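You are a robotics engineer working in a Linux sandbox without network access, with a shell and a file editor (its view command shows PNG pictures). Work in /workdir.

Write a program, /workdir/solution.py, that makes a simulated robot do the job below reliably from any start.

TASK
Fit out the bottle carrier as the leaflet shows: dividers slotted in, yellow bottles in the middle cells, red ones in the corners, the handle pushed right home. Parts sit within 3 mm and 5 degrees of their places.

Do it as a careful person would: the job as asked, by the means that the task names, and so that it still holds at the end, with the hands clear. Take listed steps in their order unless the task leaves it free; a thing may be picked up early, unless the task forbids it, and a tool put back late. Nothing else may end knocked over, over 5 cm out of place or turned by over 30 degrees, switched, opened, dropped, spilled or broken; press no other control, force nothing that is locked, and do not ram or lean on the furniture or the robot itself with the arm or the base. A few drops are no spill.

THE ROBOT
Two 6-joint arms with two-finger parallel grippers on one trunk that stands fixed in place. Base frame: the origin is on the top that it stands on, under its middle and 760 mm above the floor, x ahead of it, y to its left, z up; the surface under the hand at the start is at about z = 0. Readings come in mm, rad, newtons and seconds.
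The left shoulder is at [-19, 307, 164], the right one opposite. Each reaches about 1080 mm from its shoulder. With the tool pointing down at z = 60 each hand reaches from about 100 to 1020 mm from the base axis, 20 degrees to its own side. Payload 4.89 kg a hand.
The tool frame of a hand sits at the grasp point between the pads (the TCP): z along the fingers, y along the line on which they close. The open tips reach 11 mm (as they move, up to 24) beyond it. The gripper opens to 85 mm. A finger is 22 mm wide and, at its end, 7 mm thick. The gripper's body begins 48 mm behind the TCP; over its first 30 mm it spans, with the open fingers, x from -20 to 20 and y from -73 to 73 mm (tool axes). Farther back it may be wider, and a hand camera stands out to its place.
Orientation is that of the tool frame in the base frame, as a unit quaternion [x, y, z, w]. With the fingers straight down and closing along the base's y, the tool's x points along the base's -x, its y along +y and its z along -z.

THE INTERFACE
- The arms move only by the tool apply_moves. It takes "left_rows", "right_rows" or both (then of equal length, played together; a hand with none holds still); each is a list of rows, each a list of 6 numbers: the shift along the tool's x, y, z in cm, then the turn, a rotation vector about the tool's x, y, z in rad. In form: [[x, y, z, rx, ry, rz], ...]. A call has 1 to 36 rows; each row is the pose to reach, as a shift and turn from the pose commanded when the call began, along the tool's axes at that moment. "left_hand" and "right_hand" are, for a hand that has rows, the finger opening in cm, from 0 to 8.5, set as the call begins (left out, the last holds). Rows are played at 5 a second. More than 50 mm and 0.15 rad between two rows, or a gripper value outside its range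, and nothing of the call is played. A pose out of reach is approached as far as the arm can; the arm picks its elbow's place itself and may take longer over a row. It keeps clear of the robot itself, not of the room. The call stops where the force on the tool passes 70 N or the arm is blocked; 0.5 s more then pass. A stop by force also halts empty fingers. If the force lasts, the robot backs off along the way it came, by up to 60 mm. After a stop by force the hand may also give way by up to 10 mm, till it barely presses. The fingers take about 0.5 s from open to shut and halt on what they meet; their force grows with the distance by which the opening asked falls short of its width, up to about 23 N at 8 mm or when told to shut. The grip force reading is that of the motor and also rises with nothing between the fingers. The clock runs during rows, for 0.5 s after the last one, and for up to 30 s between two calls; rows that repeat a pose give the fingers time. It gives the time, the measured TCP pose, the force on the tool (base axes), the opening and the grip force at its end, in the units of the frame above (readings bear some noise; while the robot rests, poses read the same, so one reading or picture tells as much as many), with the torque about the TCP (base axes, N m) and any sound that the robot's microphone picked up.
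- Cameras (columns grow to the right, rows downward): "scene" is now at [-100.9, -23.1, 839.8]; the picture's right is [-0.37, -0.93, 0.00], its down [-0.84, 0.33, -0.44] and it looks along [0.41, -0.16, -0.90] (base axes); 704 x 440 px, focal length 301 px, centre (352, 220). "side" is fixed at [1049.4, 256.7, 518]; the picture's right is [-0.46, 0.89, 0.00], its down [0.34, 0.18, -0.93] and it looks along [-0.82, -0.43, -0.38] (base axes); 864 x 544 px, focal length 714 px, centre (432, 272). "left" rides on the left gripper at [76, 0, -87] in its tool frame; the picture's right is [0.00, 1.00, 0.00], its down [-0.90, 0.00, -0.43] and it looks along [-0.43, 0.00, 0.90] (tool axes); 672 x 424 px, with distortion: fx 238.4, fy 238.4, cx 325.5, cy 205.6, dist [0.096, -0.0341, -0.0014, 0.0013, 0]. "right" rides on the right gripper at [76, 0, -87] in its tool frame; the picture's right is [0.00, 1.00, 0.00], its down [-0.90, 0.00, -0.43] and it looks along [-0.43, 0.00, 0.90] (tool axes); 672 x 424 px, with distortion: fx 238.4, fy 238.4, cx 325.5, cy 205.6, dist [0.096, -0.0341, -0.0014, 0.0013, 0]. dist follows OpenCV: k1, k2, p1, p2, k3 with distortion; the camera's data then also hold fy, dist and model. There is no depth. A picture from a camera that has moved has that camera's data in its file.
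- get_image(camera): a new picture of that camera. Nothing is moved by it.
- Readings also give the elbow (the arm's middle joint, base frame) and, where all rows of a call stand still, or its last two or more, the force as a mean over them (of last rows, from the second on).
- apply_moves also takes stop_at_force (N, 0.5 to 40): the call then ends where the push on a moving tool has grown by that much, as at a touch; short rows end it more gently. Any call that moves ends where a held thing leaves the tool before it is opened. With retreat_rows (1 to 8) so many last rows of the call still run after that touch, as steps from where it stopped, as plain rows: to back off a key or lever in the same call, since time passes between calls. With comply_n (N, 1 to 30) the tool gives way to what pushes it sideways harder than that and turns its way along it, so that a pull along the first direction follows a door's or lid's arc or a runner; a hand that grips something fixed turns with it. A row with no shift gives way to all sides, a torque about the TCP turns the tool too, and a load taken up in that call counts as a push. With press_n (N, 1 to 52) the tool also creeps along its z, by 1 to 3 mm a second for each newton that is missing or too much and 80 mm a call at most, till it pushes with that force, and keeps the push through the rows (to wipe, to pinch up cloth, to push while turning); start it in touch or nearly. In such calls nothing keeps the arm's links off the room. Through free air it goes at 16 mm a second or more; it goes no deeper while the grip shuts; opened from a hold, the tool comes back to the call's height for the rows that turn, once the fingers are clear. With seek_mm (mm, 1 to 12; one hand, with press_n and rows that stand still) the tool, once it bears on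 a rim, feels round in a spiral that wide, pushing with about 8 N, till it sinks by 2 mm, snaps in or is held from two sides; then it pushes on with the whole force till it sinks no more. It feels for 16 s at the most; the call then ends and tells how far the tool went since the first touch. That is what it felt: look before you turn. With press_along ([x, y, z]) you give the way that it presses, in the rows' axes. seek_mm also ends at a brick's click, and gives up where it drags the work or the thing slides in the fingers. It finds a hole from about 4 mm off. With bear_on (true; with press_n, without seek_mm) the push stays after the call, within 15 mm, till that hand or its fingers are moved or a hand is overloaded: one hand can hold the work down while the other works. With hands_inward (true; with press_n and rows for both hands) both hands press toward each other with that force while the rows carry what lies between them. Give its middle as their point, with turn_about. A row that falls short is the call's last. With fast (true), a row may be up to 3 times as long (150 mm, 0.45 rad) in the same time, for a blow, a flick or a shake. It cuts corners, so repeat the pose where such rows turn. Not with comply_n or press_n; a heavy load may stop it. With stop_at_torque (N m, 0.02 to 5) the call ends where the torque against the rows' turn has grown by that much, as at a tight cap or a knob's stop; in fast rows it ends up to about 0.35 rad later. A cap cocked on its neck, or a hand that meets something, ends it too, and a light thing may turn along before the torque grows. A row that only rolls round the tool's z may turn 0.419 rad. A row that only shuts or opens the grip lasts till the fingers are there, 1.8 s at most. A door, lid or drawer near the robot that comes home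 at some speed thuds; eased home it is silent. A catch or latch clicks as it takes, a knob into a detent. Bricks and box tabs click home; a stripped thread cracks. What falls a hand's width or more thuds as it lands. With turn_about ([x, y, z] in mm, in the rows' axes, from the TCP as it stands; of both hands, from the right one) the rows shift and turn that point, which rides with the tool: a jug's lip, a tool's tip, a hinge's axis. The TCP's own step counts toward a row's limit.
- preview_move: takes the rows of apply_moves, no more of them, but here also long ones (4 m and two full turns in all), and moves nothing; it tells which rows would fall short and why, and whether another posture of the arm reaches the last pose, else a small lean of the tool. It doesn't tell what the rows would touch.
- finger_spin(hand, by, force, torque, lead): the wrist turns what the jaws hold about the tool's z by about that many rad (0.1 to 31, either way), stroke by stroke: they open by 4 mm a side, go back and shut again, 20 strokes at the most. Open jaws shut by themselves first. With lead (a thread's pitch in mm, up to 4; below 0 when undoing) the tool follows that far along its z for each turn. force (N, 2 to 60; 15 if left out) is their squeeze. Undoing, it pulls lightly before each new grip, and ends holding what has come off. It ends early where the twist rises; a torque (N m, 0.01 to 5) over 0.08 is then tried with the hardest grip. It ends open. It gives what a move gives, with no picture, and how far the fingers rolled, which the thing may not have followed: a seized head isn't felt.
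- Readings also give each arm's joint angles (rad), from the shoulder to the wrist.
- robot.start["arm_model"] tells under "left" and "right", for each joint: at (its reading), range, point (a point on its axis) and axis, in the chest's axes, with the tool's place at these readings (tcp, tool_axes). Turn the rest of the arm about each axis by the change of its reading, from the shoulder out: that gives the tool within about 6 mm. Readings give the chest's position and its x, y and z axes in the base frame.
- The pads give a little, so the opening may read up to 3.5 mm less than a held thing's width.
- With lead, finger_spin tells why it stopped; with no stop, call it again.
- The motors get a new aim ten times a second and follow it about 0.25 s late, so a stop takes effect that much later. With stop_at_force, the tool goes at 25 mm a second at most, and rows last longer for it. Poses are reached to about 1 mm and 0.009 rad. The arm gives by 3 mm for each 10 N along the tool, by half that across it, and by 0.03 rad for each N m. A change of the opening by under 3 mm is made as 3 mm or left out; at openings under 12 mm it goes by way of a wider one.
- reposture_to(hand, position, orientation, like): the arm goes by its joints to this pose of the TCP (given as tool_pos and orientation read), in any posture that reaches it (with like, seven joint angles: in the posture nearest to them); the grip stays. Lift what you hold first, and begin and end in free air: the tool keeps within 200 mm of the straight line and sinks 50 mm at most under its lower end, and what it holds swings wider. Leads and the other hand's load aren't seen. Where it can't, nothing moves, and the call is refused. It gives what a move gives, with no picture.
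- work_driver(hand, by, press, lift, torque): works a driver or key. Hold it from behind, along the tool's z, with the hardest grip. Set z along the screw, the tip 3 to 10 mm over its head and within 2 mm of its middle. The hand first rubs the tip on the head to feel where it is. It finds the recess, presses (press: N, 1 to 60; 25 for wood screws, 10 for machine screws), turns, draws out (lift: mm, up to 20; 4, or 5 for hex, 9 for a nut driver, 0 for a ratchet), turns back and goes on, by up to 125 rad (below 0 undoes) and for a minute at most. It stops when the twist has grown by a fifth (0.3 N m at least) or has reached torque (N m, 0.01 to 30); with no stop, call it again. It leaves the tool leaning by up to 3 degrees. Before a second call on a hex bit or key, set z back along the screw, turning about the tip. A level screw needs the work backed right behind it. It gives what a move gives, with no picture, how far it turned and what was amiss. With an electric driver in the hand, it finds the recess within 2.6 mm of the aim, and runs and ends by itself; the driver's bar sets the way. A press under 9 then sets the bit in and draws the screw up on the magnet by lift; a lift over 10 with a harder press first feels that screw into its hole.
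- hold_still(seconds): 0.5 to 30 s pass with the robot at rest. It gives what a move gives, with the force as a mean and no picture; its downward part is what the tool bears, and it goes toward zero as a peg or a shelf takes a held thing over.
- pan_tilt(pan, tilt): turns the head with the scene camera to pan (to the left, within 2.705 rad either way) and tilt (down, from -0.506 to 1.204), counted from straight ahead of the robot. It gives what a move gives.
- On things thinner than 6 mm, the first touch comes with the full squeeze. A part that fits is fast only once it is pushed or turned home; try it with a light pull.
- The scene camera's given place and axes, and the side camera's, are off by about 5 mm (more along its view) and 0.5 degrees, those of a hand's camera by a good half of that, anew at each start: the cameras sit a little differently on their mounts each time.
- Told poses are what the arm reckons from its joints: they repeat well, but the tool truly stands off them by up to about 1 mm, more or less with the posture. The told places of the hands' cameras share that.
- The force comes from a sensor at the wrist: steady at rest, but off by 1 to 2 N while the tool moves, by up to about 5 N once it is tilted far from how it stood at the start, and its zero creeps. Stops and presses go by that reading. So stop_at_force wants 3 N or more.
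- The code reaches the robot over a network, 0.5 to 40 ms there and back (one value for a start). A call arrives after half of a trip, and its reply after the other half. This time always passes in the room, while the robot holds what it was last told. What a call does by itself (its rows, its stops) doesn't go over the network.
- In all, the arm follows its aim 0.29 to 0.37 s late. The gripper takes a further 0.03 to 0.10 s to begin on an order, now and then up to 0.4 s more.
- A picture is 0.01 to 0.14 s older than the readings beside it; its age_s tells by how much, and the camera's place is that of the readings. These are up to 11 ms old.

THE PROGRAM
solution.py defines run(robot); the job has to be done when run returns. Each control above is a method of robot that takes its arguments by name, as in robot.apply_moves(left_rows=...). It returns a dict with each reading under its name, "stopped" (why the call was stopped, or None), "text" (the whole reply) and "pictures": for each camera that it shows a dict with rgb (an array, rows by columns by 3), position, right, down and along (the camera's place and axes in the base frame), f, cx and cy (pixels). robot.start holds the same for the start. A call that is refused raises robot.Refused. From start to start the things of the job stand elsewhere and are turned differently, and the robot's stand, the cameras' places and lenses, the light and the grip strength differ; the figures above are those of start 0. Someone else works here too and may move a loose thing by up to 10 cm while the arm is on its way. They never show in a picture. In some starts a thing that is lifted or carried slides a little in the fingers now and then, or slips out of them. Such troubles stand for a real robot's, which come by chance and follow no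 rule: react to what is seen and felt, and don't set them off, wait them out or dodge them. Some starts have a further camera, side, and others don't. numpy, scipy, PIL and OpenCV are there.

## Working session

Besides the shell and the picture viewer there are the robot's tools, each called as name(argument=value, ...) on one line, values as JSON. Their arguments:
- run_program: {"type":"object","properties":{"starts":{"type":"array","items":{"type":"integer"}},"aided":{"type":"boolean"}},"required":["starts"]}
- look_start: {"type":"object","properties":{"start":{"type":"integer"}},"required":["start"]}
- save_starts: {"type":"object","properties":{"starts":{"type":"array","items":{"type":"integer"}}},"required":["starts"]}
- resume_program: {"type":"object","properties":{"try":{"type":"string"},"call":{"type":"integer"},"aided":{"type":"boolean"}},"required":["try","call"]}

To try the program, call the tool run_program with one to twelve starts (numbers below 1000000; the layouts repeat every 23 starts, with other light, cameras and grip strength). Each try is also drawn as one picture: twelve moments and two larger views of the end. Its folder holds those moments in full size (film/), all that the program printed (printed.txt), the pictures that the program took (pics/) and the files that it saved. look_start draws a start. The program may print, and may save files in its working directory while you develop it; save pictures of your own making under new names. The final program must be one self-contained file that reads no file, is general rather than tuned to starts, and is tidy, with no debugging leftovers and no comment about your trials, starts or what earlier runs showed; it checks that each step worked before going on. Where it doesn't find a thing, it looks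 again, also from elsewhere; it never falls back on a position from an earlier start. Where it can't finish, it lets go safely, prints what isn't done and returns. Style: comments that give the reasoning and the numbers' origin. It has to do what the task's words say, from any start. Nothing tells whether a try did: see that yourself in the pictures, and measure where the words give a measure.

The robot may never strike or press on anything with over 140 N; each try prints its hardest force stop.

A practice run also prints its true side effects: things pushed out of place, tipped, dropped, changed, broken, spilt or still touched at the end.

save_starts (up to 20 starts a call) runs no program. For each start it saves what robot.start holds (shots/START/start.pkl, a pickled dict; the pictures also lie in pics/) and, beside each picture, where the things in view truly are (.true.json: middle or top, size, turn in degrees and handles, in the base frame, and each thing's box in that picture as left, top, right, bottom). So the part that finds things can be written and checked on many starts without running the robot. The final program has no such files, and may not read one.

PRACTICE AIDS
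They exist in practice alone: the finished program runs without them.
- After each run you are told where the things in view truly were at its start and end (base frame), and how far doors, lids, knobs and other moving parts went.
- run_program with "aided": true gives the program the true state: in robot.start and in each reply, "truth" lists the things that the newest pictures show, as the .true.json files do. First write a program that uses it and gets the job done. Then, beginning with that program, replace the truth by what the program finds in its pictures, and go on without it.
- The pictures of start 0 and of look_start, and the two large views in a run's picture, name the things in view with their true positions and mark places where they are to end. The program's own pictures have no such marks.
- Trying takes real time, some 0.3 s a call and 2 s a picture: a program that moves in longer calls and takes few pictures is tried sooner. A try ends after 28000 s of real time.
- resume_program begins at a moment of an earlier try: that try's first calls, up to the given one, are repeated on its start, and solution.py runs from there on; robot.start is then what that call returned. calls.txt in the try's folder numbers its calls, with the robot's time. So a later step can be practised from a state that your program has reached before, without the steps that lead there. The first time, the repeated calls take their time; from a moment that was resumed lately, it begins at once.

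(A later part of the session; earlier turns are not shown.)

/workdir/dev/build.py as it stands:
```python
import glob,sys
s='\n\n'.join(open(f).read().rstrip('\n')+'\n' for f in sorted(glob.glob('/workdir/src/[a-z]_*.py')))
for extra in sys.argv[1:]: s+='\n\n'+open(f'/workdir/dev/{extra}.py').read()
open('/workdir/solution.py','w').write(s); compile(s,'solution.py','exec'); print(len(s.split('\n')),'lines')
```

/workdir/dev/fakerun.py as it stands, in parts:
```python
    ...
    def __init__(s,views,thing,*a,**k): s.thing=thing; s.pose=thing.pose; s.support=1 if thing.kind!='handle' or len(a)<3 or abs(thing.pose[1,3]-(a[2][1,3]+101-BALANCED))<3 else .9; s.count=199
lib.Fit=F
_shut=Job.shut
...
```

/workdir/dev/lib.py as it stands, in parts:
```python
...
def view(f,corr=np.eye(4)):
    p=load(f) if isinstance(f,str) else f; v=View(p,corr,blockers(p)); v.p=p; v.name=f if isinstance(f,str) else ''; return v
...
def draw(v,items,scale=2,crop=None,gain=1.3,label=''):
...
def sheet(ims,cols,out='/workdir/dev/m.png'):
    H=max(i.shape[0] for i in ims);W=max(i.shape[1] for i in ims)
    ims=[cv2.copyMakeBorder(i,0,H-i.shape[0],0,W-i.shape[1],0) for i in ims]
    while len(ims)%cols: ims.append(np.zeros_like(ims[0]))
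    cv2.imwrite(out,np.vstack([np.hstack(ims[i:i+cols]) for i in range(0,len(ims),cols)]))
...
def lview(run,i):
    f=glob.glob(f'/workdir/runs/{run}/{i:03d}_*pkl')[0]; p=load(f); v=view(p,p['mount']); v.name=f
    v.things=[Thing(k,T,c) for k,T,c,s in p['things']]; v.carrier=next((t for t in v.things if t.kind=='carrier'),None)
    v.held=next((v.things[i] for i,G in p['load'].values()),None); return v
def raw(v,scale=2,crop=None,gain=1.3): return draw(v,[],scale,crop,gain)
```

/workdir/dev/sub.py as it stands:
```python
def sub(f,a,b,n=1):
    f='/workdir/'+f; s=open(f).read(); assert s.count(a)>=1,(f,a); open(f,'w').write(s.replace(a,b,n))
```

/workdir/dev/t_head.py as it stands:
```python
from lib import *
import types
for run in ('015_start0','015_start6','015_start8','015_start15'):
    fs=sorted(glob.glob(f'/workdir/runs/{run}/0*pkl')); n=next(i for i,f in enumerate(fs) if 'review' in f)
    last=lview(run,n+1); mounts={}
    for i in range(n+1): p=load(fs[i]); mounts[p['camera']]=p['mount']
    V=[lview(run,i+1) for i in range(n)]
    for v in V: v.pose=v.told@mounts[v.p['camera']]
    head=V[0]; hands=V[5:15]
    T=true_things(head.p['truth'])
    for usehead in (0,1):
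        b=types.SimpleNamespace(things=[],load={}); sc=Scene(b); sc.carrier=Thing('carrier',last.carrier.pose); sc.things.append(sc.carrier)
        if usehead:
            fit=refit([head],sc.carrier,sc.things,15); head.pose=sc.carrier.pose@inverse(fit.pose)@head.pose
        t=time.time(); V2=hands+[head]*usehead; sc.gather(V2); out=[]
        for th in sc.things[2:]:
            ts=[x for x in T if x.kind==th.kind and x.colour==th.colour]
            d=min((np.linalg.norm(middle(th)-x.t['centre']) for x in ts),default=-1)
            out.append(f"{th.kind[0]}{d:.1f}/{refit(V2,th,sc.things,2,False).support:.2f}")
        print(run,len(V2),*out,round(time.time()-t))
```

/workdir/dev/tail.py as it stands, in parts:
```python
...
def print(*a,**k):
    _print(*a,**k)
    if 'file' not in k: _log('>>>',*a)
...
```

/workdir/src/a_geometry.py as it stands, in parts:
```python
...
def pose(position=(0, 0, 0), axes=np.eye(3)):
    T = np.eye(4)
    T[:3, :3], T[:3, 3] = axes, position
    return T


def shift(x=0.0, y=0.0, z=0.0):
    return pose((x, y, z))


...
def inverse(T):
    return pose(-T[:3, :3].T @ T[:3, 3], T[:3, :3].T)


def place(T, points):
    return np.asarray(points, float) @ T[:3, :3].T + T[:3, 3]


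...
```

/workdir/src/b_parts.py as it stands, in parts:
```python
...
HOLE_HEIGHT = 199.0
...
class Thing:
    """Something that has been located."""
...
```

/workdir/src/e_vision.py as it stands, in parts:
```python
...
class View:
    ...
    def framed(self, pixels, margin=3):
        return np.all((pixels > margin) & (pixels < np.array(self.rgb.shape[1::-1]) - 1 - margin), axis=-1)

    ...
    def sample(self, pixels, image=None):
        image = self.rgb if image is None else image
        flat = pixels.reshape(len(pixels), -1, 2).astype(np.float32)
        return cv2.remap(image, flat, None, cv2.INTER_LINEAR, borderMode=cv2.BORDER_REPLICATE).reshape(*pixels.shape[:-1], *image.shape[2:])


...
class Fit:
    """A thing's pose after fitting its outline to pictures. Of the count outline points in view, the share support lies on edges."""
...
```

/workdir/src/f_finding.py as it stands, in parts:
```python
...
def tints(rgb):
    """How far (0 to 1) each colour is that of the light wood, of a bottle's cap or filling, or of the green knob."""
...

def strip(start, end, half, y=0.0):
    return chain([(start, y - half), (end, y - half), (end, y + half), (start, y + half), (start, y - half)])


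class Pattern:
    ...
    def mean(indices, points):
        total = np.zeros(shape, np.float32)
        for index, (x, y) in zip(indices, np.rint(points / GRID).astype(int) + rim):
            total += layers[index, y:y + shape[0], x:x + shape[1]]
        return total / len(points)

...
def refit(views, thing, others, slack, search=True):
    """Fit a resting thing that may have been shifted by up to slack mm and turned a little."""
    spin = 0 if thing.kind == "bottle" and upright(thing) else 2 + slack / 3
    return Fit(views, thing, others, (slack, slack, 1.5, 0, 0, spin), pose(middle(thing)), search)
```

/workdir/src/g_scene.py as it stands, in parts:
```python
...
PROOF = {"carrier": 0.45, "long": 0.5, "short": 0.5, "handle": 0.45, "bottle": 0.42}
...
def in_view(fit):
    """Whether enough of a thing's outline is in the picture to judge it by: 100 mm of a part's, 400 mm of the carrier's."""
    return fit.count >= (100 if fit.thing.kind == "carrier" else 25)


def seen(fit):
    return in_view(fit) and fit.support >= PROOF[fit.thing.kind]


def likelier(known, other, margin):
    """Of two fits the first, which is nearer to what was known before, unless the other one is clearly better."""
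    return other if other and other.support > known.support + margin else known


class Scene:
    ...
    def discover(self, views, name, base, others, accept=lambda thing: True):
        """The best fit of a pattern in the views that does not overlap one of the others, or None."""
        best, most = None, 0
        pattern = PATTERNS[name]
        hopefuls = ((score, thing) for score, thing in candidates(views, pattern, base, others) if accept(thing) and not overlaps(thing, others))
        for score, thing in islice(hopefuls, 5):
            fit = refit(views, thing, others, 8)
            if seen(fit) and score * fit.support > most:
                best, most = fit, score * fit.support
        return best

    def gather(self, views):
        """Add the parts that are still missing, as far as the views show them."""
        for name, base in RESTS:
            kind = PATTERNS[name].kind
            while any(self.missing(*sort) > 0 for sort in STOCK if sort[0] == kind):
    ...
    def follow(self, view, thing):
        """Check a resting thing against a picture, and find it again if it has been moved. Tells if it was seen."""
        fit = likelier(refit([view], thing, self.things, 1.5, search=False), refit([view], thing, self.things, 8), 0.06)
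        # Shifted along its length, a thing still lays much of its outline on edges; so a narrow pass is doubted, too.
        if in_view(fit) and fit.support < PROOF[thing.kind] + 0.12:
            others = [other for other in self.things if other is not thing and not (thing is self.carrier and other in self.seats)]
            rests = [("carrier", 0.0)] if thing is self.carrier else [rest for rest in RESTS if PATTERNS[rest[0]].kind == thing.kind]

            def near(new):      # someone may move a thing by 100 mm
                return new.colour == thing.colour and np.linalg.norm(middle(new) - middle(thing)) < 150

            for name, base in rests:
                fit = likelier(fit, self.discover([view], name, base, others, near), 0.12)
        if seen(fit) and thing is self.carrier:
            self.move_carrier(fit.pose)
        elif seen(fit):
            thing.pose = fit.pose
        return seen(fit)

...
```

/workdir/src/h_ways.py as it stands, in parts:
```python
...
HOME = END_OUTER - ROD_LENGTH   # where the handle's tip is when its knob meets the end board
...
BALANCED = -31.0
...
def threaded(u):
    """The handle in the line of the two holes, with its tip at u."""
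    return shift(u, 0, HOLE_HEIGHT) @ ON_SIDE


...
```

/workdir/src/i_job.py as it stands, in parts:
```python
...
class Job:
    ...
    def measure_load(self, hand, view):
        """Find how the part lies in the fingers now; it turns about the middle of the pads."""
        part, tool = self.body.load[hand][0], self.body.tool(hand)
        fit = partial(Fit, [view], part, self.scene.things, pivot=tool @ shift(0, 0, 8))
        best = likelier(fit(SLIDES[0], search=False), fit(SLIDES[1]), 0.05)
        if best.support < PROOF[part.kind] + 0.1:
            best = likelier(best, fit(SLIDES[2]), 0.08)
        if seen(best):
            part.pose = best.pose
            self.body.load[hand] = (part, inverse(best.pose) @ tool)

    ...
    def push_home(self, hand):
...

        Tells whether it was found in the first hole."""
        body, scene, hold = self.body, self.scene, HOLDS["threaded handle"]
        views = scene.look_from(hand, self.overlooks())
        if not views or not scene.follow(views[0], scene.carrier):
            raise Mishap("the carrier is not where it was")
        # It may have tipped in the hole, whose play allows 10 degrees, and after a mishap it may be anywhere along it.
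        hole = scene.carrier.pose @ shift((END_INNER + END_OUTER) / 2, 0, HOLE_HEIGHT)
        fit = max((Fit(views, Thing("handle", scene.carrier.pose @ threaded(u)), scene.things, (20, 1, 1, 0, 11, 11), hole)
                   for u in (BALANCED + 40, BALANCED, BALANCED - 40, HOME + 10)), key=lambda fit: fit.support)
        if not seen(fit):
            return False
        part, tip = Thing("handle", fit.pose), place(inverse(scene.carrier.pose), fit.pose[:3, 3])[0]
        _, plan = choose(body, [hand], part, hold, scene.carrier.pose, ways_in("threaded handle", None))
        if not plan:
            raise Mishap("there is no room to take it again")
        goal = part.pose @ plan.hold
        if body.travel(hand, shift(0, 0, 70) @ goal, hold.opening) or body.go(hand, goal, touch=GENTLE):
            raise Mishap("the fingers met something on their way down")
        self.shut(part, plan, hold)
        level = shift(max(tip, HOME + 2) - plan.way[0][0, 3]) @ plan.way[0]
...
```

```bash
cd /workdir/dev; python - <<'E'
from sub import sub
sub('src/g_scene.py','''            fit = refit(views, thing, others, 8)
            if seen(fit) and score * fit.support > most:
                best, most = fit, score * fit.support
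''','''            fit = refit(views, thing, others, 8)
            if len(views) > 1:      # the cameras disagree by a few mm, so each view has its own say on whether it is there
                singles = [refit([view], Thing(thing.kind, fit.pose), others, 4, search=False) for view in views]
                fit.support = np.average([some.support for some in singles], weights=[some.count + 1e-6 for some in singles])
            if seen(fit) and score * fit.support > most:
                best, most = fit, score * fit.support
                if plain(fit):
                    break
''')
sub('src/g_scene.py','''def likelier(''','''def plain(fit):
    """Shifted along its length, a thing still lays much of its outline on edges; so only a wide pass is beyond doubt."""
    return in_view(fit) and fit.support >= PROOF[fit.thing.kind] + 0.12


def likelier(''')
sub('src/g_scene.py','''        # Shifted along its length, a thing still lays much of its outline on edges; so a narrow pass is doubted, too.
        if in_view(fit) and fit.support < PROOF[thing.kind] + 0.12:
''','''        if in_view(fit) and not plain(fit):
''')
sub('src/i_job.py','if best.support < PROOF[part.kind] + 0.1:','if not plain(best):')
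E
python t_head.py; cat > t_thr.py <<'E'
from lib import *
def test(run,ids):
    V=[lview(run,i) for i in ids]; c=V[-1].carrier; oth=[t for t in V[-1].things if t.kind!='handle']
    hole=c.pose@shift(101,0,HOLE_HEIGHT)
    print(run,ids,[ (round(f.support,2),f.count,round(place(inverse(c.pose),f.pose[:3,3])[0])) for f in (Fit(V,Thing('handle',c.pose@threaded(u)),oth,(20,1,1,0,11,11),hole) for u in (BALANCED+40,BALANCED,BALANCED-40,HOME+10))])
    return V
V=test('015_start8',(72,73)); test('015_start8',(72,)); test('015_start8',(73,)); test('015_start8',(75,)); test('015_start8',(67,));test('015_start8',(68,))
E
python t_thr.py
```

```text
015_start0 10 b2.0/0.75 b1.9/0.71 b2.0/0.67 b1.8/0.71 b1.8/0.66 b1.7/0.74 h0.9/0.81 l1.4/0.72 s0.8/0.74 s1.0/0.70 10
015_start0 11 b2.0/0.77 b2.0/0.73 b2.0/0.68 b1.8/0.71 b1.8/0.69 b1.7/0.74 h0.9/0.81 l1.5/0.71 s0.9/0.74 s1.1/0.68 10
015_start6 10 b1.4/0.55 b3.7/0.49 b0.8/0.55 b1.5/0.48 b1.1/0.53 h1.1/0.60 l2.3/0.54 s2.6/0.63 s3.0/0.64 b5.0/0.37 16
015_start6 11 b1.4/0.60 b0.7/0.62 b3.1/0.52 b1.1/0.59 b1.2/0.55 h1.6/0.66 l2.2/0.56 s2.7/0.66 s3.0/0.66 b2.6/0.39 15
015_start8 10 b1.8/0.66 b1.7/0.62 b2.0/0.67 b1.7/0.58 b1.7/0.56 b1.5/0.57 h1.0/0.73 l1.5/0.68 s1.0/0.70 s0.7/0.62 11
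015_start8 11 b1.9/0.70 b1.6/0.61 b1.8/0.68 b1.7/0.58 b1.2/0.57 b1.7/0.59 h1.0/0.75 l1.5/0.65 s1.1/0.68 s0.9/0.62 11
015_start15 10 b0.9/0.59 b1.0/0.54 b0.9/0.56 b1.3/0.52 b0.7/0.47 h0.9/0.71 l1.2/0.59 s0.2/0.63 s0.6/0.58 b1.5/0.57 17
015_start15 11 b0.8/0.60 b0.8/0.55 b0.7/0.50 b1.2/0.51 b0.5/0.44 h1.0/0.74 l1.1/0.58 s0.1/0.61 s0.6/0.53 b1.4/0.58 17
015_start8 (72, 73) [(0.41, 229, 2), (0.55, 253, -37), (0.42, 287, -64), (0.38, 273, -98)]
015_start8 (72,) [(0.46, 140, 0), (0.57, 146, -31), (0.4, 144, -49), (0.21, 123, -109)]
015_start8 (73,) [(0.54, 87, 11), (0.53, 123, -39), (0.5, 140, -61), (0.45, 142, -83)]
015_start8 (75,) [(0.86, 49, -9), (0.88, 63, -37), (0.79, 83, -77), (0.79, 88, -106)]
015_start8 (67,) [(0.0, 0, 9), (0.0, 11, -31), (0.63, 33, -90), (0.41, 33, -106)]
015_start8 (68,) [(0.0, 0, 9), (0.0, 0, -31), (0.0, 0, -71), (0.0, 0, -107)]
```

```bash
cd /workdir/dev; cat > /tmp/v.py <<'E'
from lib import *
run='015_start8'
V=[lview(run,i) for i in (72,73)]; c=V[-1].carrier; oth=[t for t in V[-1].things if t.kind!='handle']
hole=c.pose@shift(101,0,HOLE_HEIGHT)
f=Fit(V,Thing('handle',c.pose@threaded(BALANCED)),oth,(20,1,1,0,11,11),hole)
sheet([draw(v,[(Thing('handle',f.pose),oth)],1.5) for v in V]+[raw(v,1.5) for v in V],2)
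E
PYTHONPATH=. python /tmp/v.py
```

```text
Traceback (most recent call last):
  File "/tmp/v.py", line 1, in <module>
    from lib import *
  File "/workdir/dev/lib.py", line 3, in <module>
    for _f in sorted(glob.glob('/workdir/src/[a-z]_*.py')): exec(compile(open(_f).read(),_f,'exec'))
                                                            ~~~~^^^^^^^^^^^^^^^^^^^^^^^^^^^^^^^^^^^^
  File "/workdir/src/a_geometry.py", line 5, in <module>
    import cv2
ModuleNotFoundError: No module named 'cv2'
```

View /workdir/dev/m.png

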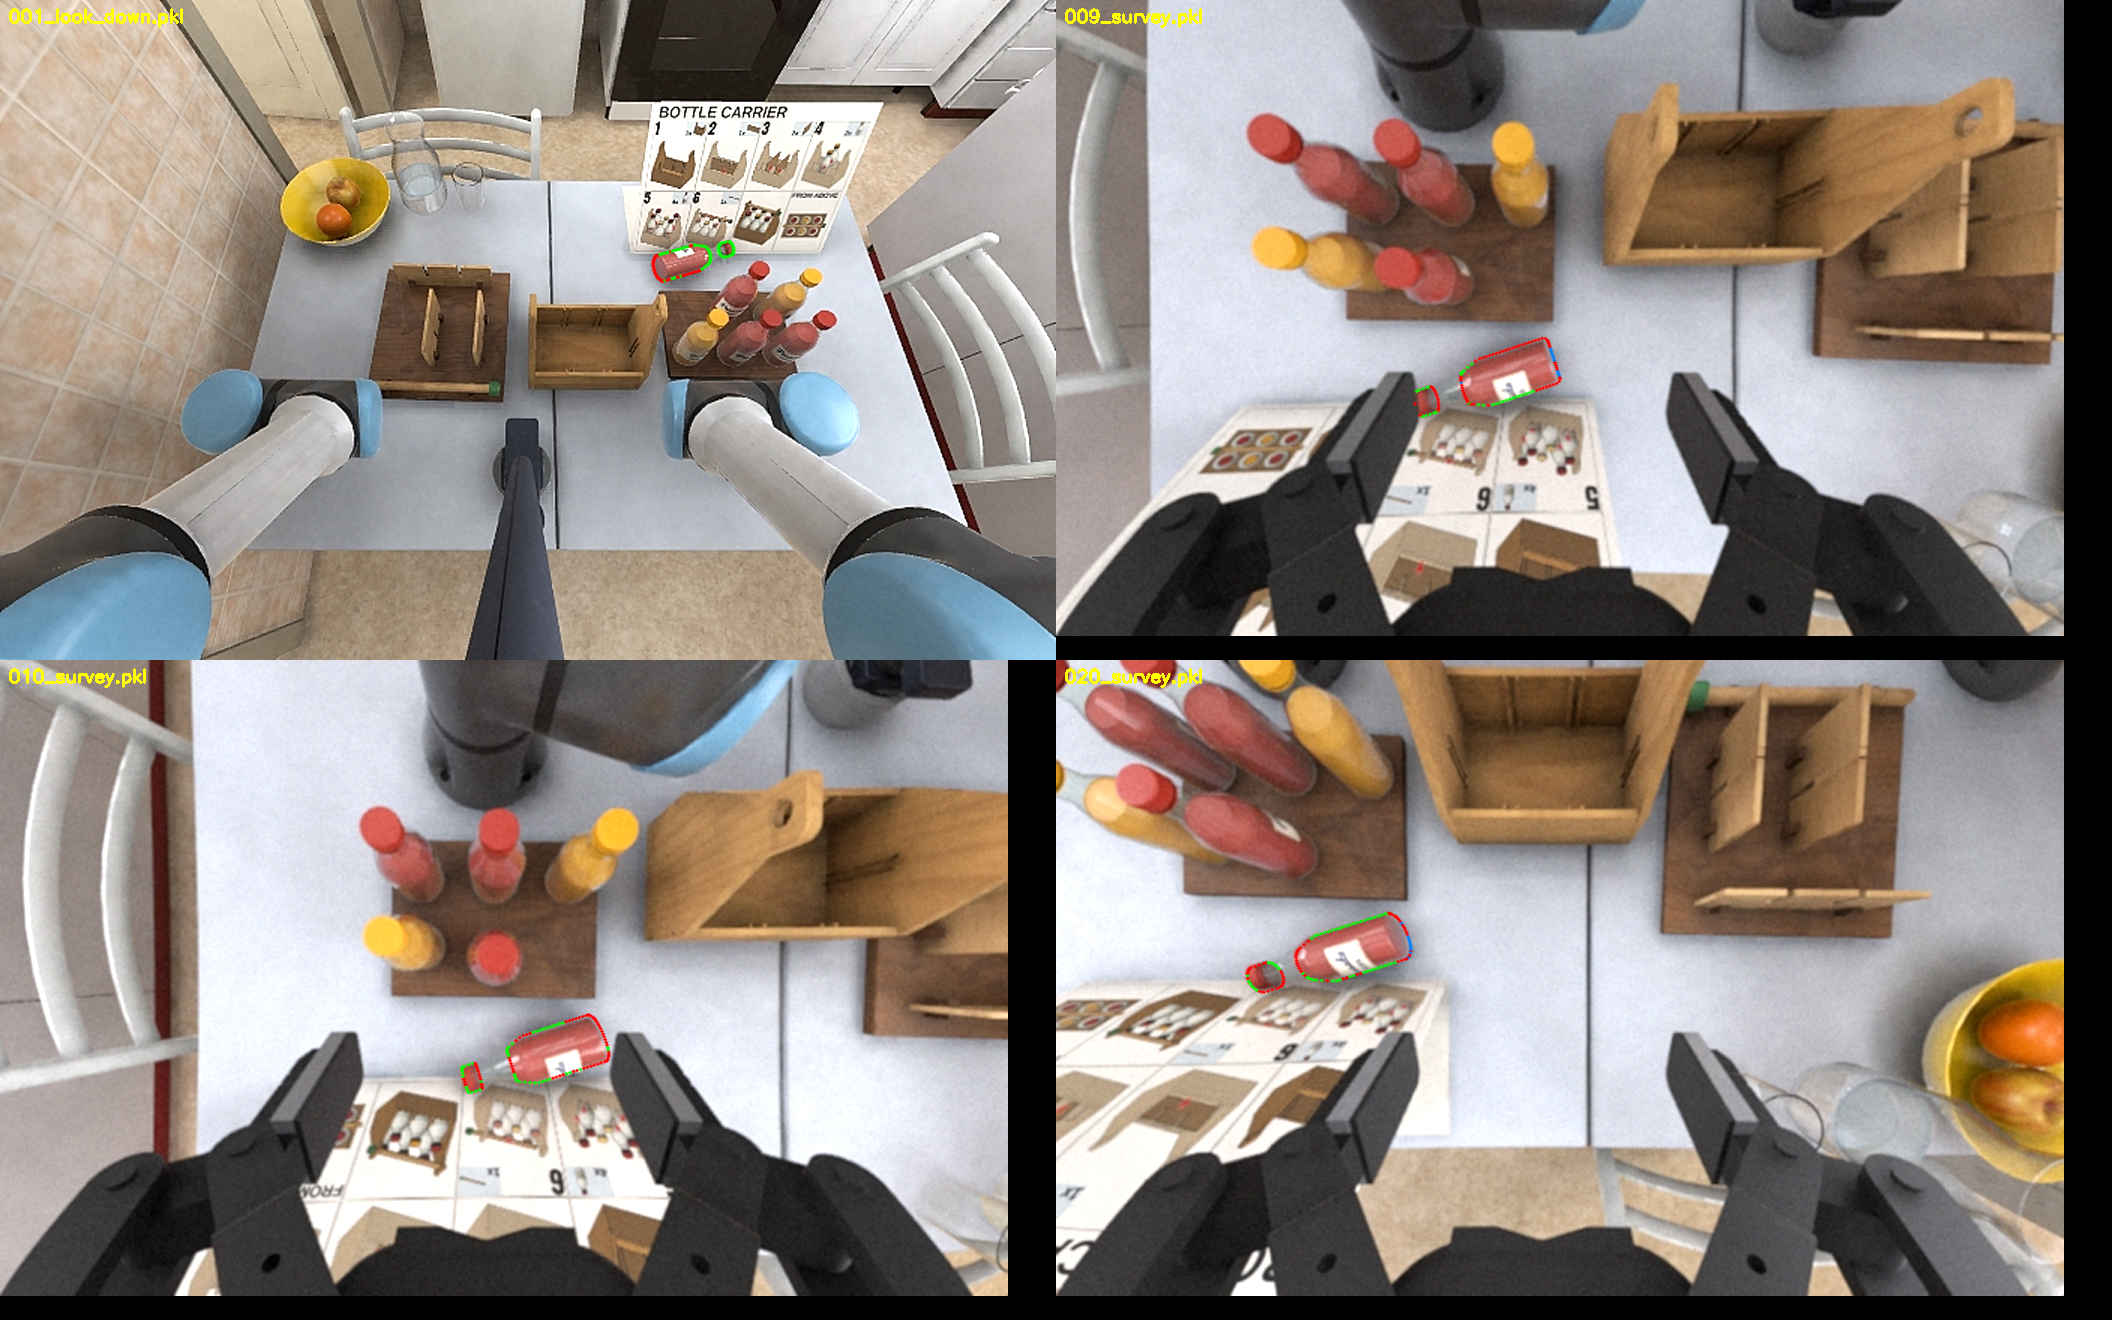

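```bash
cd /workdir/dev; cp /tmp/v.py v.py; python v.py
```

```text
(no output)
```

View /workdir/dev/m.png

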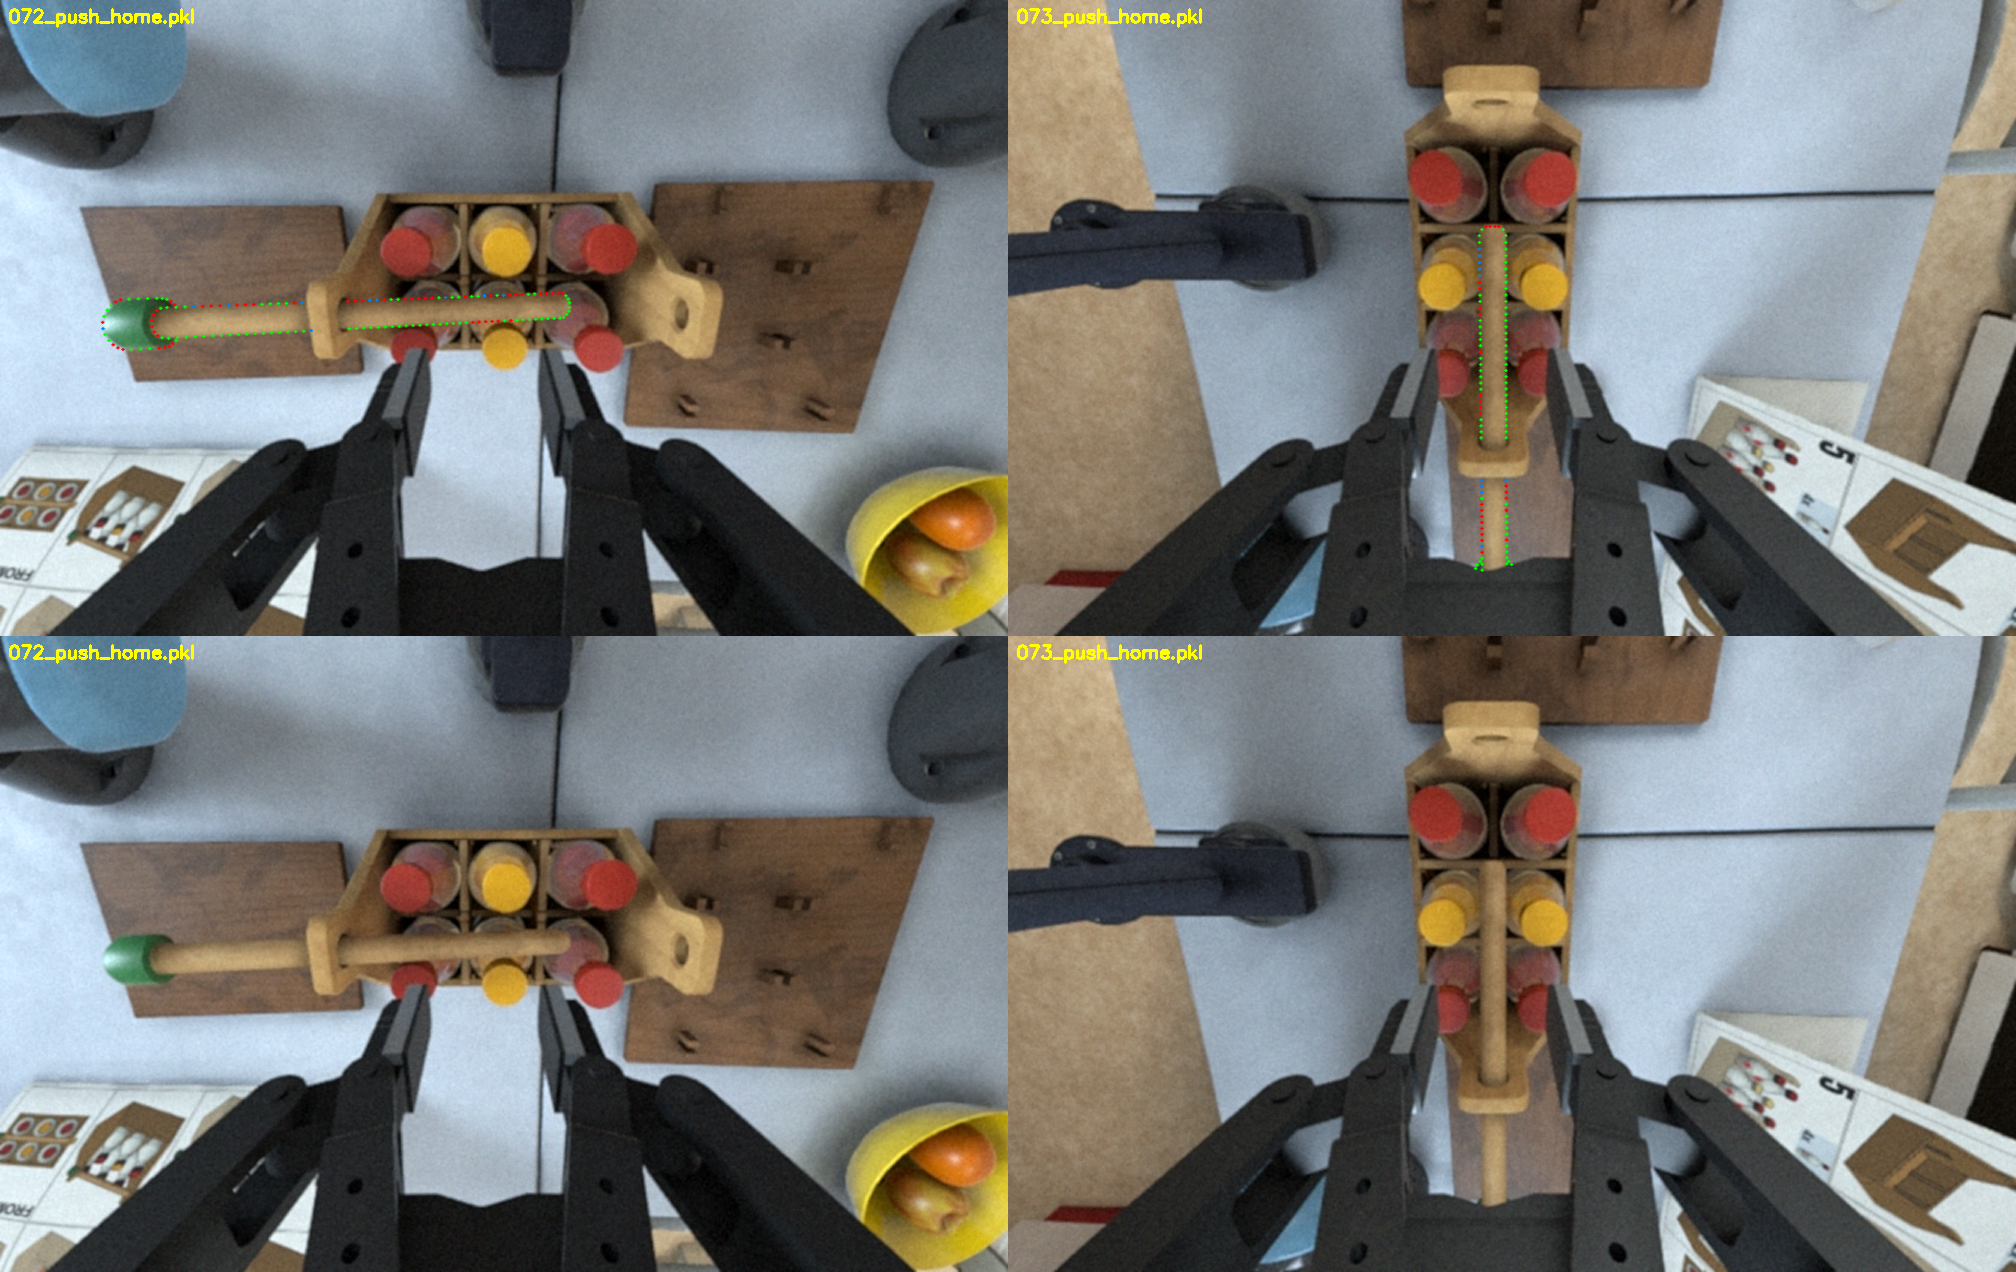

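```bash
cd /workdir/dev; python - <<'E'
from sub import sub
sub('src/f_finding.py','''def strip(start''','''def shows_knob(view, where):
    """Whether a picture is green where the knob of a handle at this pose would be."""
    pixels = view.pixels(place(where, [(x, y, z) for x in (-6, 6) for y in (-6, 6) for z in (230, 234, 238)]))
    return np.mean(view.framed(pixels) * tints(view.sample(pixels))["green"]) > 0.5


def strip(start''')
sub('src/i_job.py','''        fit = max((Fit(views, Thing("handle", scene.carrier.pose @ threaded(u)), scene.things, (20, 1, 1, 0, 11, 11), hole)
                   for u in (BALANCED + 40, BALANCED, BALANCED - 40, HOME + 10)), key=lambda fit: fit.support)
        if not seen(fit):
            return False
''','''        fits = [Fit(views, Thing("handle", scene.carrier.pose @ threaded(u)), scene.things, (20, 1, 1, 0, 11, 11), hole)
                for u in (BALANCED + 40, BALANCED, BALANCED - 40, HOME + 10)]
        # Its wood shows little against the carrier's, but the knob's green leaves no doubt.
        fit = max((fit for fit in fits if shows_knob(views[0], fit.pose)), key=lambda fit: fit.support, default=None)
        if not fit:
            return False
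''')
sub('dev/fakerun.py',"lib.Fit=F","lib.Fit=F; lib.shows_knob=lambda *a:True")
sub('dev/t_thr.py',"f.count,round","f.count,bool(shows_knob(V[0],f.pose)),round")
E
python t_thr.py; python fakerun.py 6; cd ..; python dev/build.py tail
```

```text
015_start8 (72, 73) [(0.41, 229, False, 2), (0.55, 253, True, -37), (0.42, 287, False, -64), (0.38, 273, False, -98)]
015_start8 (72,) [(0.46, 140, True, 0), (0.57, 146, True, -31), (0.4, 144, False, -49), (0.21, 123, False, -109)]
015_start8 (73,) [(0.54, 87, False, 11), (0.53, 123, False, -39), (0.5, 140, False, -61), (0.45, 142, False, -83)]
015_start8 (75,) [(0.86, 49, False, -9), (0.88, 63, False, -37), (0.79, 83, False, -77), (0.79, 88, False, -106)]
015_start8 (67,) [(0.0, 0, False, 9), (0.0, 11, False, -31), (0.63, 33, False, -90), (0.41, 33, False, -106)]
015_start8 (68,) [(0.0, 0, False, 9), (0.0, 0, False, -31), (0.0, 0, False, -71), (0.0, 0, False, -107)]
6 t 568 calls 178 cpu 9 lL7/15 sL5/25 sL5/25 sL5/25 bR12/0 bR12/0 bR10/20 bR12/0 bR10/10 bR8/32 bR12/0 hL5/10 hL12/0 The carrier is fitted out. | 
1707 lines
```

run_program(starts=[0,29,38,3,21], aided=true)

```text
start 0: the program ran to its end; ended at 581 s after 259 calls; force stops 0; side effects: none; picture: runs/018_start0/film.png
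truly, at the start (base frame, mm): long divider middle [392.0, 163.0, 52.0], turned -90.0 degrees; short divider middle [269.0, 174.0, 60.0], turned 0.0 degrees; short divider middle [269.0, 84.0, 60.0], turned 0.0 degrees; carrier handle middle [166.0, 163.0, 31.0], turned 180.0 degrees; small red bottle middle [317.0, -387.0, 97.0], turned -107.0 degrees; small yellow bottle middle [317.0, -475.0, 97.0], turned -90.0 degrees; small red bottle middle [317.0, -297.0, 97.0], turned -74.0 degrees; small red bottle middle [209.0, -504.0, 97.0], turned -30.0 degrees; small yellow bottle middle [223.0, -299.0, 97.0], turned -90.0 degrees; small red bottle middle [223.0, -387.0, 97.0], turned -73.0 degrees; bottle board middle [270.0, -387.0, 7.0], turned -90.0 degrees; bottle carrier leaflet middle [546.0, -437.0, 133.0], turned -89.0 degrees; glass middle [614.0, 113.0, 45.0], turned -180.0 degrees; bottle carrier middle [225.0, -117.0, 110.0], turned -90.0 degrees; water carafe middle [610.0, 228.0, 105.0], turned -180.0 degrees
truly, at the end (base frame, mm): long divider middle [225.0, -116.0, 46.0], turned -90.0 degrees; short divider middle [225.0, -83.0, 54.0], turned 0.0 degrees; short divider middle [225.0, -149.0, 54.0], turned 0.0 degrees; carrier handle middle [226.0, -155.0, 190.0], turned -140.0 degrees; small red bottle middle [258.0, -48.0, 91.0], turned -34.0 degrees; small yellow bottle middle [192.0, -116.0, 91.0], turned 9.0 degrees; small red bottle middle [258.0, -181.0, 91.0], turned -44.0 degrees; small red bottle middle [191.0, -51.0, 91.0], turned -87.0 degrees; small yellow bottle middle [258.0, -116.0, 91.0], turned -43.0 degrees; small red bottle middle [192.0, -180.0, 91.0], turned -13.0 degrees; bottle carrier middle [225.0, -116.0, 110.0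], turned -90.0 degrees; divider board middle [288.0, 164.0, 19.0], turned -90.0 degrees; bottle board middle [270.0, -387.0, 7.0], turned -90.0 degrees
Traceback (most recent call last):
  File "solution.py", line 1705, in run
    try: _run(_Logged(robot))
         ~~~~^^^^^^^^^^^^^^^^
  File "solution.py", line 1629, in run
    job.step(*left[0])
    ~~~~~~~~^^^^^^^^^^
  File "solution.py", line 1697, in _step
    _log('=== STEP',a[:2],_r(a[2][:3,3])); return _step0(self,*a)
                                                  ~~~~~~^^^^^^^^^
  File "solution.py", line 1613, in step
    if self.settle(self.put_in(kind, colour, seat), kind, colour, seat):
       ~~~~~~~~~~~^^^^^^^^^^^^^^^^^^^^^^^^^^^^^^^^^^^^^^^^^^^^^^^^^^^^^
  File "solution.py", line 1686, in wrapped
    r=f(*a,**k); after(r,*a,**k); return r
  File "solution.py", line 1601, in settle
    there = (kind == "bottle" or self.push_home(hand)) and self.shows(hand, part)
                                 ~~~~~~~~~~~~~~^^^^^^
  File "solution.py", line 1574, in push_home
    self.advance(hand, [level, *(T for T in plan.way if T[0, 3] < level[0, 3])], home=True)
    ~~~~~~~~~~~~^^^^^^^^^^^^^^^^^^^^^^^^^^^^^^^^^^^^^^^^^^^^^^^^^^^^^^^^^^^^^^^^^^^^^^^^^^^
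  File "solution.py", line 1429, in advance
    self.leg(hand, way[k - 1], way[k], home and k == len(way) - 1)
    ~~~~~~~~^^^^^^^^^^^^^^^^^^^^^^^^^^^^^^^^^^^^^^^^^^^^^^^^^^^^^^
  File "solution.py", line 1415, in leg
    self.sight(hand)
    ~~~~~~~~~~^^^^^^
  File "solution.py", line 1382, in sight
    view = self.scene.look(hand)
  File "solution.py", line 1674, in _look
    things=[(t.kind,t.pose,t.colour,t in self.seats) for t in self.things],load={h:(self.things.index(l[0]),l[1]) for h,l in b.load.items() if l})
                                                                                    ~~~~~~~~~~~~~~~~~^^^^^^
ValueError: <<run_path>.Thing object at 0x7f8f21373ad0> is not in list

start 29: the program ran to its end; ended at 667 s after 277 calls; force stops 0; side effects: none; picture: runs/018_start29/film.png
truly, at the start (base frame, mm): long divider middle [376.0, 159.0, 52.0], turned -92.0 degrees; short divider middle [253.0, 172.0, 60.0], turned -2.0 degrees; short divider middle [250.0, 82.0, 60.0], turned -2.0 degrees; carrier handle middle [149.0, 164.0, 31.0], turned 178.0 degrees; small red bottle middle [317.0, -410.0, 97.0], turned -107.0 degrees; small yellow bottle middle [304.0, -496.0, 97.0], turned -94.0 degrees; small red bottle middle [436.0, -365.0, 28.0], turned -162.0 degrees; small red bottle middle [223.0, -498.0, 97.0], turned -107.0 degrees; small yellow bottle middle [224.0, -321.0, 97.0], turned -90.0 degrees; small red bottle middle [223.0, -409.0, 97.0], turned -73.0 degrees; bottle board middle [270.0, -409.0, 7.0], turned -90.0 degrees; bottle carrier middle [225.0, -117.0, 110.0], turned -90.0 degrees; bottle carrier leaflet middle [561.0, -445.0, 133.0], turned -89.0 degrees; divider board middle [271.0, 162.0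, 19.0], turned -92.0 degrees; glass middle [606.0, 121.0, 45.0], turned 166.0 degrees
truly, at the end (base frame, mm): long divider middle [225.0, -117.0, 46.0], turned -90.0 degrees; short divider middle [225.0, -84.0, 54.0], turned 0.0 degrees; short divider middle [225.0, -150.0, 54.0], turned 0.0 degrees; carrier handle middle [225.0, -155.0, 190.0], turned -140.0 degrees; small red bottle middle [191.0, -180.0, 91.0], turned -48.0 degrees; small yellow bottle middle [191.0, -116.0, 91.0], turned -4.0 degrees; small red bottle middle [193.0, -51.0, 91.0], turned -42.0 degrees; small red bottle middle [259.0, -51.0, 91.0], turned -92.0 degrees; small yellow bottle middle [257.0, -116.0, 91.0], turned -45.0 degrees; small red bottle middle [258.0, -183.0, 91.0], turned 2.0 degrees; bottle carrier middle [225.0, -117.0, 110.0], turned -90.0 degrees; divider board middle [271.0, 162.0, 19.0], turned -92.0 degrees; bottle board middle [270.0, -410.0, 7.0], turned -90.0 degrees
Traceback (most recent call last):
  File "solution.py", line 1705, in run
    try: _run(_Logged(robot))
         ~~~~^^^^^^^^^^^^^^^^
  File "solution.py", line 1629, in run
    job.step(*left[0])
    ~~~~~~~~^^^^^^^^^^
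  File "solution.py", line 1697, in _step
    _log('=== STEP',a[:2],_r(a[2][:3,3])); return _step0(self,*a)
                                                  ~~~~~~^^^^^^^^^
  File "solution.py", line 1613, in step
    if self.settle(self.put_in(kind, colour, seat), kind, colour, seat):
       ~~~~~~~~~~~^^^^^^^^^^^^^^^^^^^^^^^^^^^^^^^^^^^^^^^^^^^^^^^^^^^^^
  File "solution.py", line 1686, in wrapped
    r=f(*a,**k); after(r,*a,**k); return r
  File "solution.py", line 1601, in settle
    there = (kind == "bottle" or self.push_home(hand)) and self.shows(hand, part)
                                 ~~~~~~~~~~~~~~^^^^^^
  File "solution.py", line 1574, in push_home
    self.advance(hand, [level, *(T for T in plan.way if T[0, 3] < level[0, 3])], home=True)
    ~~~~~~~~~~~~^^^^^^^^^^^^^^^^^^^^^^^^^^^^^^^^^^^^^^^^^^^^^^^^^^^^^^^^^^^^^^^^^^^^^^^^^^^
  File "solution.py", line 1429, in advance
    self.leg(hand, way[k - 1], way[k], home and k == len(way) - 1)
    ~~~~~~~~^^^^^^^^^^^^^^^^^^^^^^^^^^^^^^^^^^^^^^^^^^^^^^^^^^^^^^
  File "solution.py", line 1415, in leg
    self.sight(hand)
    ~~~~~~~~~~^^^^^^
  File "solution.py", line 1382, in sight
    view = self.scene.look(hand)
  File "solution.py", line 1674, in _look
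    things=[(t.kind,t.pose,t.colour,t in self.seats) for t in self.things],load={h:(self.things.index(l[0]),l[1]) for h,l in b.load.items() if l})
                                                                                    ~~~~~~~~~~~~~~~~~^^^^^^
ValueError: <<run_path>.Thing object at 0x7f9c54376750> is not in list

start 38: the program ran to its end; ended at 887 s after 375 calls; force stops 0; side effects: none; picture: runs/018_start38/film.png
truly, at the start (base frame, mm): long divider middle [393.0, 201.0, 52.0], turned -90.0 degrees; short divider middle [270.0, 211.0, 60.0], turned 0.0 degrees; short divider middle [270.0, 121.0, 60.0], turned 0.0 degrees; carrier handle middle [166.0, 199.0, 31.0], turned -180.0 degrees; small red bottle middle [317.0, -337.0, 97.0], turned -107.0 degrees; small yellow bottle middle [317.0, -424.0, 97.0], turned -90.0 degrees; small red bottle middle [364.0, -137.0, 28.0], turned 139.0 degrees; small red bottle middle [234.0, -454.0, 97.0], turned -159.0 degrees; small yellow bottle middle [223.0, -249.0, 97.0], turned -90.0 degrees; small red bottle middle [223.0, -337.0, 97.0], turned -73.0 degrees; bottle carrier leaflet middle [548.0, -391.0, 133.0], turned -90.0 degrees; glass middle [609.0, 157.0, 45.0], turned -172.0 degrees; bottle board middle [270.0, -337.0, 7.0], turned -90.0 degrees; water carafe middle [610.0, 278.0, 105.0], turned 180.0 degrees; bottle carrier middle [224.0, -66.0, 110.0], turned -90.0 degrees
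truly, at the end (base frame, mm): long divider middle [224.0, -60.0, 46.0], turned -90.0 degrees; short divider middle [224.0, -27.0, 54.0], turned 0.0 degrees; short divider middle [224.0, -93.0, 54.0], turned 0.0 degrees; carrier handle middle [223.0, -100.0, 190.0], turned -141.0 degrees; small red bottle middle [191.0, -125.0, 91.0], turned -48.0 degrees; small yellow bottle middle [191.0, -59.0, 91.0], turned -13.0 degrees; small red bottle middle [192.0, 7.0, 91.0], turned -166.0 degrees; small red bottle middle [258.0, 6.0, 91.0], turned -161.0 degrees; small yellow bottle middle [257.0, -61.0, 91.0], turned -58.0 degrees; small red bottle middle [257.0, -125.0, 91.0], turned -18.0 degrees; bottle carrier middle [224.0, -60.0, 110.0], turned -90.0 degrees; divider board middle [289.0, 201.0, 19.0], turned -90.0 degrees; bottle board middle [270.0, -337.0, 7.0], turned -90.0 degrees
The short divider: it slipped from the fingers. Looking again.
The short divider: it is not in its place. Looking again.
The yellow bottle: it slipped from the fingers. Looking again.
Traceback (most recent call last):
  File "solution.py", line 1705, in run
    try: _run(_Logged(robot))
         ~~~~^^^^^^^^^^^^^^^^
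  File "solution.py", line 1629, in run
    job.step(*left[0])
    ~~~~~~~~^^^^^^^^^^
  File "solution.py", line 1697, in _step
    _log('=== STEP',a[:2],_r(a[2][:3,3])); return _step0(self,*a)
                                                  ~~~~~~^^^^^^^^^
  File "solution.py", line 1613, in step
    if self.settle(self.put_in(kind, colour, seat), kind, colour, seat):
       ~~~~~~~~~~~^^^^^^^^^^^^^^^^^^^^^^^^^^^^^^^^^^^^^^^^^^^^^^^^^^^^^
  File "solution.py", line 1686, in wrapped
    r=f(*a,**k); after(r,*a,**k); return r
  File "solution.py", line 1601, in settle
    there = (kind == "bottle" or self.push_home(hand)) and self.shows(hand, part)
                                 ~~~~~~~~~~~~~~^^^^^^
  File "solution.py", line 1574, in push_home
    self.advance(hand, [level, *(T for T in plan.way if T[0, 3] < level[0, 3])], home=True)
    ~~~~~~~~~~~~^^^^^^^^^^^^^^^^^^^^^^^^^^^^^^^^^^^^^^^^^^^^^^^^^^^^^^^^^^^^^^^^^^^^^^^^^^^
  File "solution.py", line 1429, in advance
    self.leg(hand, way[k - 1], way[k], home and k == len(way) - 1)
    ~~~~~~~~^^^^^^^^^^^^^^^^^^^^^^^^^^^^^^^^^^^^^^^^^^^^^^^^^^^^^^
  File "solution.py", line 1415, in leg
    self.sight(hand)
    ~~~~~~~~~~^^^^^^
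  File "solution.py", line 1382, in sight
    view = self.scene.look(hand)
  File "solution.py", line 1674, in _look
    things=[(t.kind,t.pose,t.colour,t in self.seats) for t in self.things],load={h:(self.things.index(l[0]),l[1]) for h,l in b.load.items() if l})
                                                                                    ~~~~~~~~~~~~~~~~~^^^^^^
ValueError: <<run_path>.Thing object at 0x7f94a5cb41d0> is not in list

start 3: the program ran to its end; ended at 578 s after 222 calls; force stops 0; side effects: none; picture: runs/018_start3/film.png
truly, at the start (base frame, mm): long divider middle [379.0, 182.0, 52.0], turned -84.0 degrees; short divider middle [256.0, 179.0, 60.0], turned 6.0 degrees; short divider middle [265.0, 90.0, 60.0], turned 6.0 degrees; carrier handle middle [154.0, 158.0, 31.0], turned -174.0 degrees; small red bottle middle [317.0, -387.0, 97.0], turned -107.0 degrees; small yellow bottle middle [313.0, -498.0, 97.0], turned 165.0 degrees; small red bottle middle [328.0, -287.0, 97.0], turned 82.0 degrees; small red bottle middle [223.0, -475.0, 97.0], turned -107.0 degrees; small yellow bottle middle [223.0, -299.0, 97.0], turned -90.0 degrees; small red bottle middle [223.0, -387.0, 97.0], turned -73.0 degrees; glass middle [569.0, 97.0, 45.0], turned 169.0 degrees; bottle carrier leaflet middle [541.0, -410.0, 133.0], turned -88.0 degrees; water carafe middle [610.0, 228.0, 105.0], turned 180.0 degrees; bottle carrier middle [225.0, -117.0, 110.0], turned -90.0 degrees; divider board middle [275.0, 171.0, 19.0], turned -84.0 degrees; bottle board middle [270.0, -387.0, 7.0], turned -90.0 degrees
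truly, at the end (base frame, mm): long divider middle [225.0, -118.0, 46.0], turned -90.0 degrees; short divider middle [256.0, 179.0, 60.0], turned 6.0 degrees; short divider middle [265.0, 90.0, 60.0], turned 6.0 degrees; carrier handle middle [154.0, 158.0, 31.0], turned -174.0 degrees; small red bottle middle [317.0, -387.0, 97.0], turned -107.0 degrees; small yellow bottle middle [313.0, -498.0, 97.0], turned 165.0 degrees; small red bottle middle [328.0, -287.0, 97.0], turned 82.0 degrees; small red bottle middle [223.0, -475.0, 97.0], turned -107.0 degrees; small yellow bottle middle [223.0, -299.0, 97.0], turned -90.0 degrees; small red bottle middle [223.0, -387.0, 97.0], turned -73.0 degrees; bottle carrier leaflet middle [541.0, -410.0, 133.0], turned -88.0 degrees; bottle board middle [270.0, -387.0, 7.0], turned -90.0 degrees
The long divider: it is not where it was. Looking again.
The long divider: it is stuck above its place. Looking again.
The long divider: it is stuck above its place. Looking again.
The long divider: it is stuck above its place. Looking again.
The long divider: it is stuck above its place. Looking again.
Stopped: the long divider could not be put in.
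Not done: long divider, short divider, short divider, yellow bottle, yellow bottle, red bottle, red bottle, red bottle, red bottle, handle.

start 21: the program ran to its end; ended at 654 s after 300 calls; force stops 0; side effects: pressed on wall mid with the arm or base; picture: runs/018_start21/film.png
truly, at the start (base frame, mm): long divider middle [372.0, 178.0, 52.0], turned -80.0 degrees; short divider middle [249.0, 167.0, 60.0], turned 10.0 degrees; short divider middle [264.0, 78.0, 60.0], turned 10.0 degrees; carrier handle middle [149.0, 138.0, 31.0], turned -170.0 degrees; small red bottle middle [306.0, -403.0, 97.0], turned -110.0 degrees; small yellow bottle middle [320.0, -496.0, 97.0], turned 143.0 degrees; small red bottle middle [328.0, -295.0, 97.0], turned -175.0 degrees; small red bottle middle [208.0, -487.0, 97.0], turned -110.0 degrees; small yellow bottle middle [217.0, -311.0, 97.0], turned -93.0 degrees; small red bottle middle [213.0, -399.0, 97.0], turned -76.0 degrees; bottle carrier middle [225.0, -117.0, 110.0], turned -90.0 degrees; bottle board middle [260.0, -401.0, 7.0], turned -93.0 degrees; bottle carrier leaflet middle [547.0, -463.0, 133.0], turned -88.0 degrees; glass middle [585.0, 80.0, 45.0], turned 159.0 degrees; divider board middle [268.0, 160.0, 19.0], turned -80.0 degrees; water carafe middle [610.0, 228.0, 105.0], turned 180.0 degrees
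truly, at the end (base frame, mm): long divider middle [225.0, -117.0, 46.0], turned -90.0 degrees; short divider middle [225.0, -84.0, 54.0], turned 0.0 degrees; short divider middle [226.0, -149.0, 54.0], turned 0.0 degrees; carrier handle middle [149.0, 138.0, 31.0], turned -170.0 degrees; small red bottle middle [258.0, -51.0, 91.0], turned -35.0 degrees; small yellow bottle middle [193.0, -116.0, 91.0], turned -127.0 degrees; small red bottle middle [258.0, -181.0, 91.0], turned -145.0 degrees; small red bottle middle [192.0, -51.0, 91.0], turned 175.0 degrees; small yellow bottle middle [258.0, -116.0, 91.0], turned -48.0 degrees; small red bottle middle [192.0, -182.0, 91.0], turned 0.0 degrees; divider board middle [268.0, 160.0, 19.0], turned -80.0 degrees; water carafe middle [610.0, 228.0, 105.0], turned 180.0 degrees; glass middle [585.0, 80.0, 45.0], turned 159.0 degrees; orange middle [520.0, 413.0, 38.0], turned -178.0 degrees; fruit bowl middle [555.0, 403.0, 36.0], turned 180.0 degrees; bottle carrier middle [225.0, -117.0, 110.0], turned -90.0 degrees
The handle: the hand did not get over it. Looking again.
The handle: the hand did not get over it. Looking again.
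The handle: the hand did not get over it. Looking again.
The handle: the hand did not get over it. Looking again.
The handle: the hand did not get over it. Looking again.
Stopped: the handle could not be put in.
Not done: handle.
```

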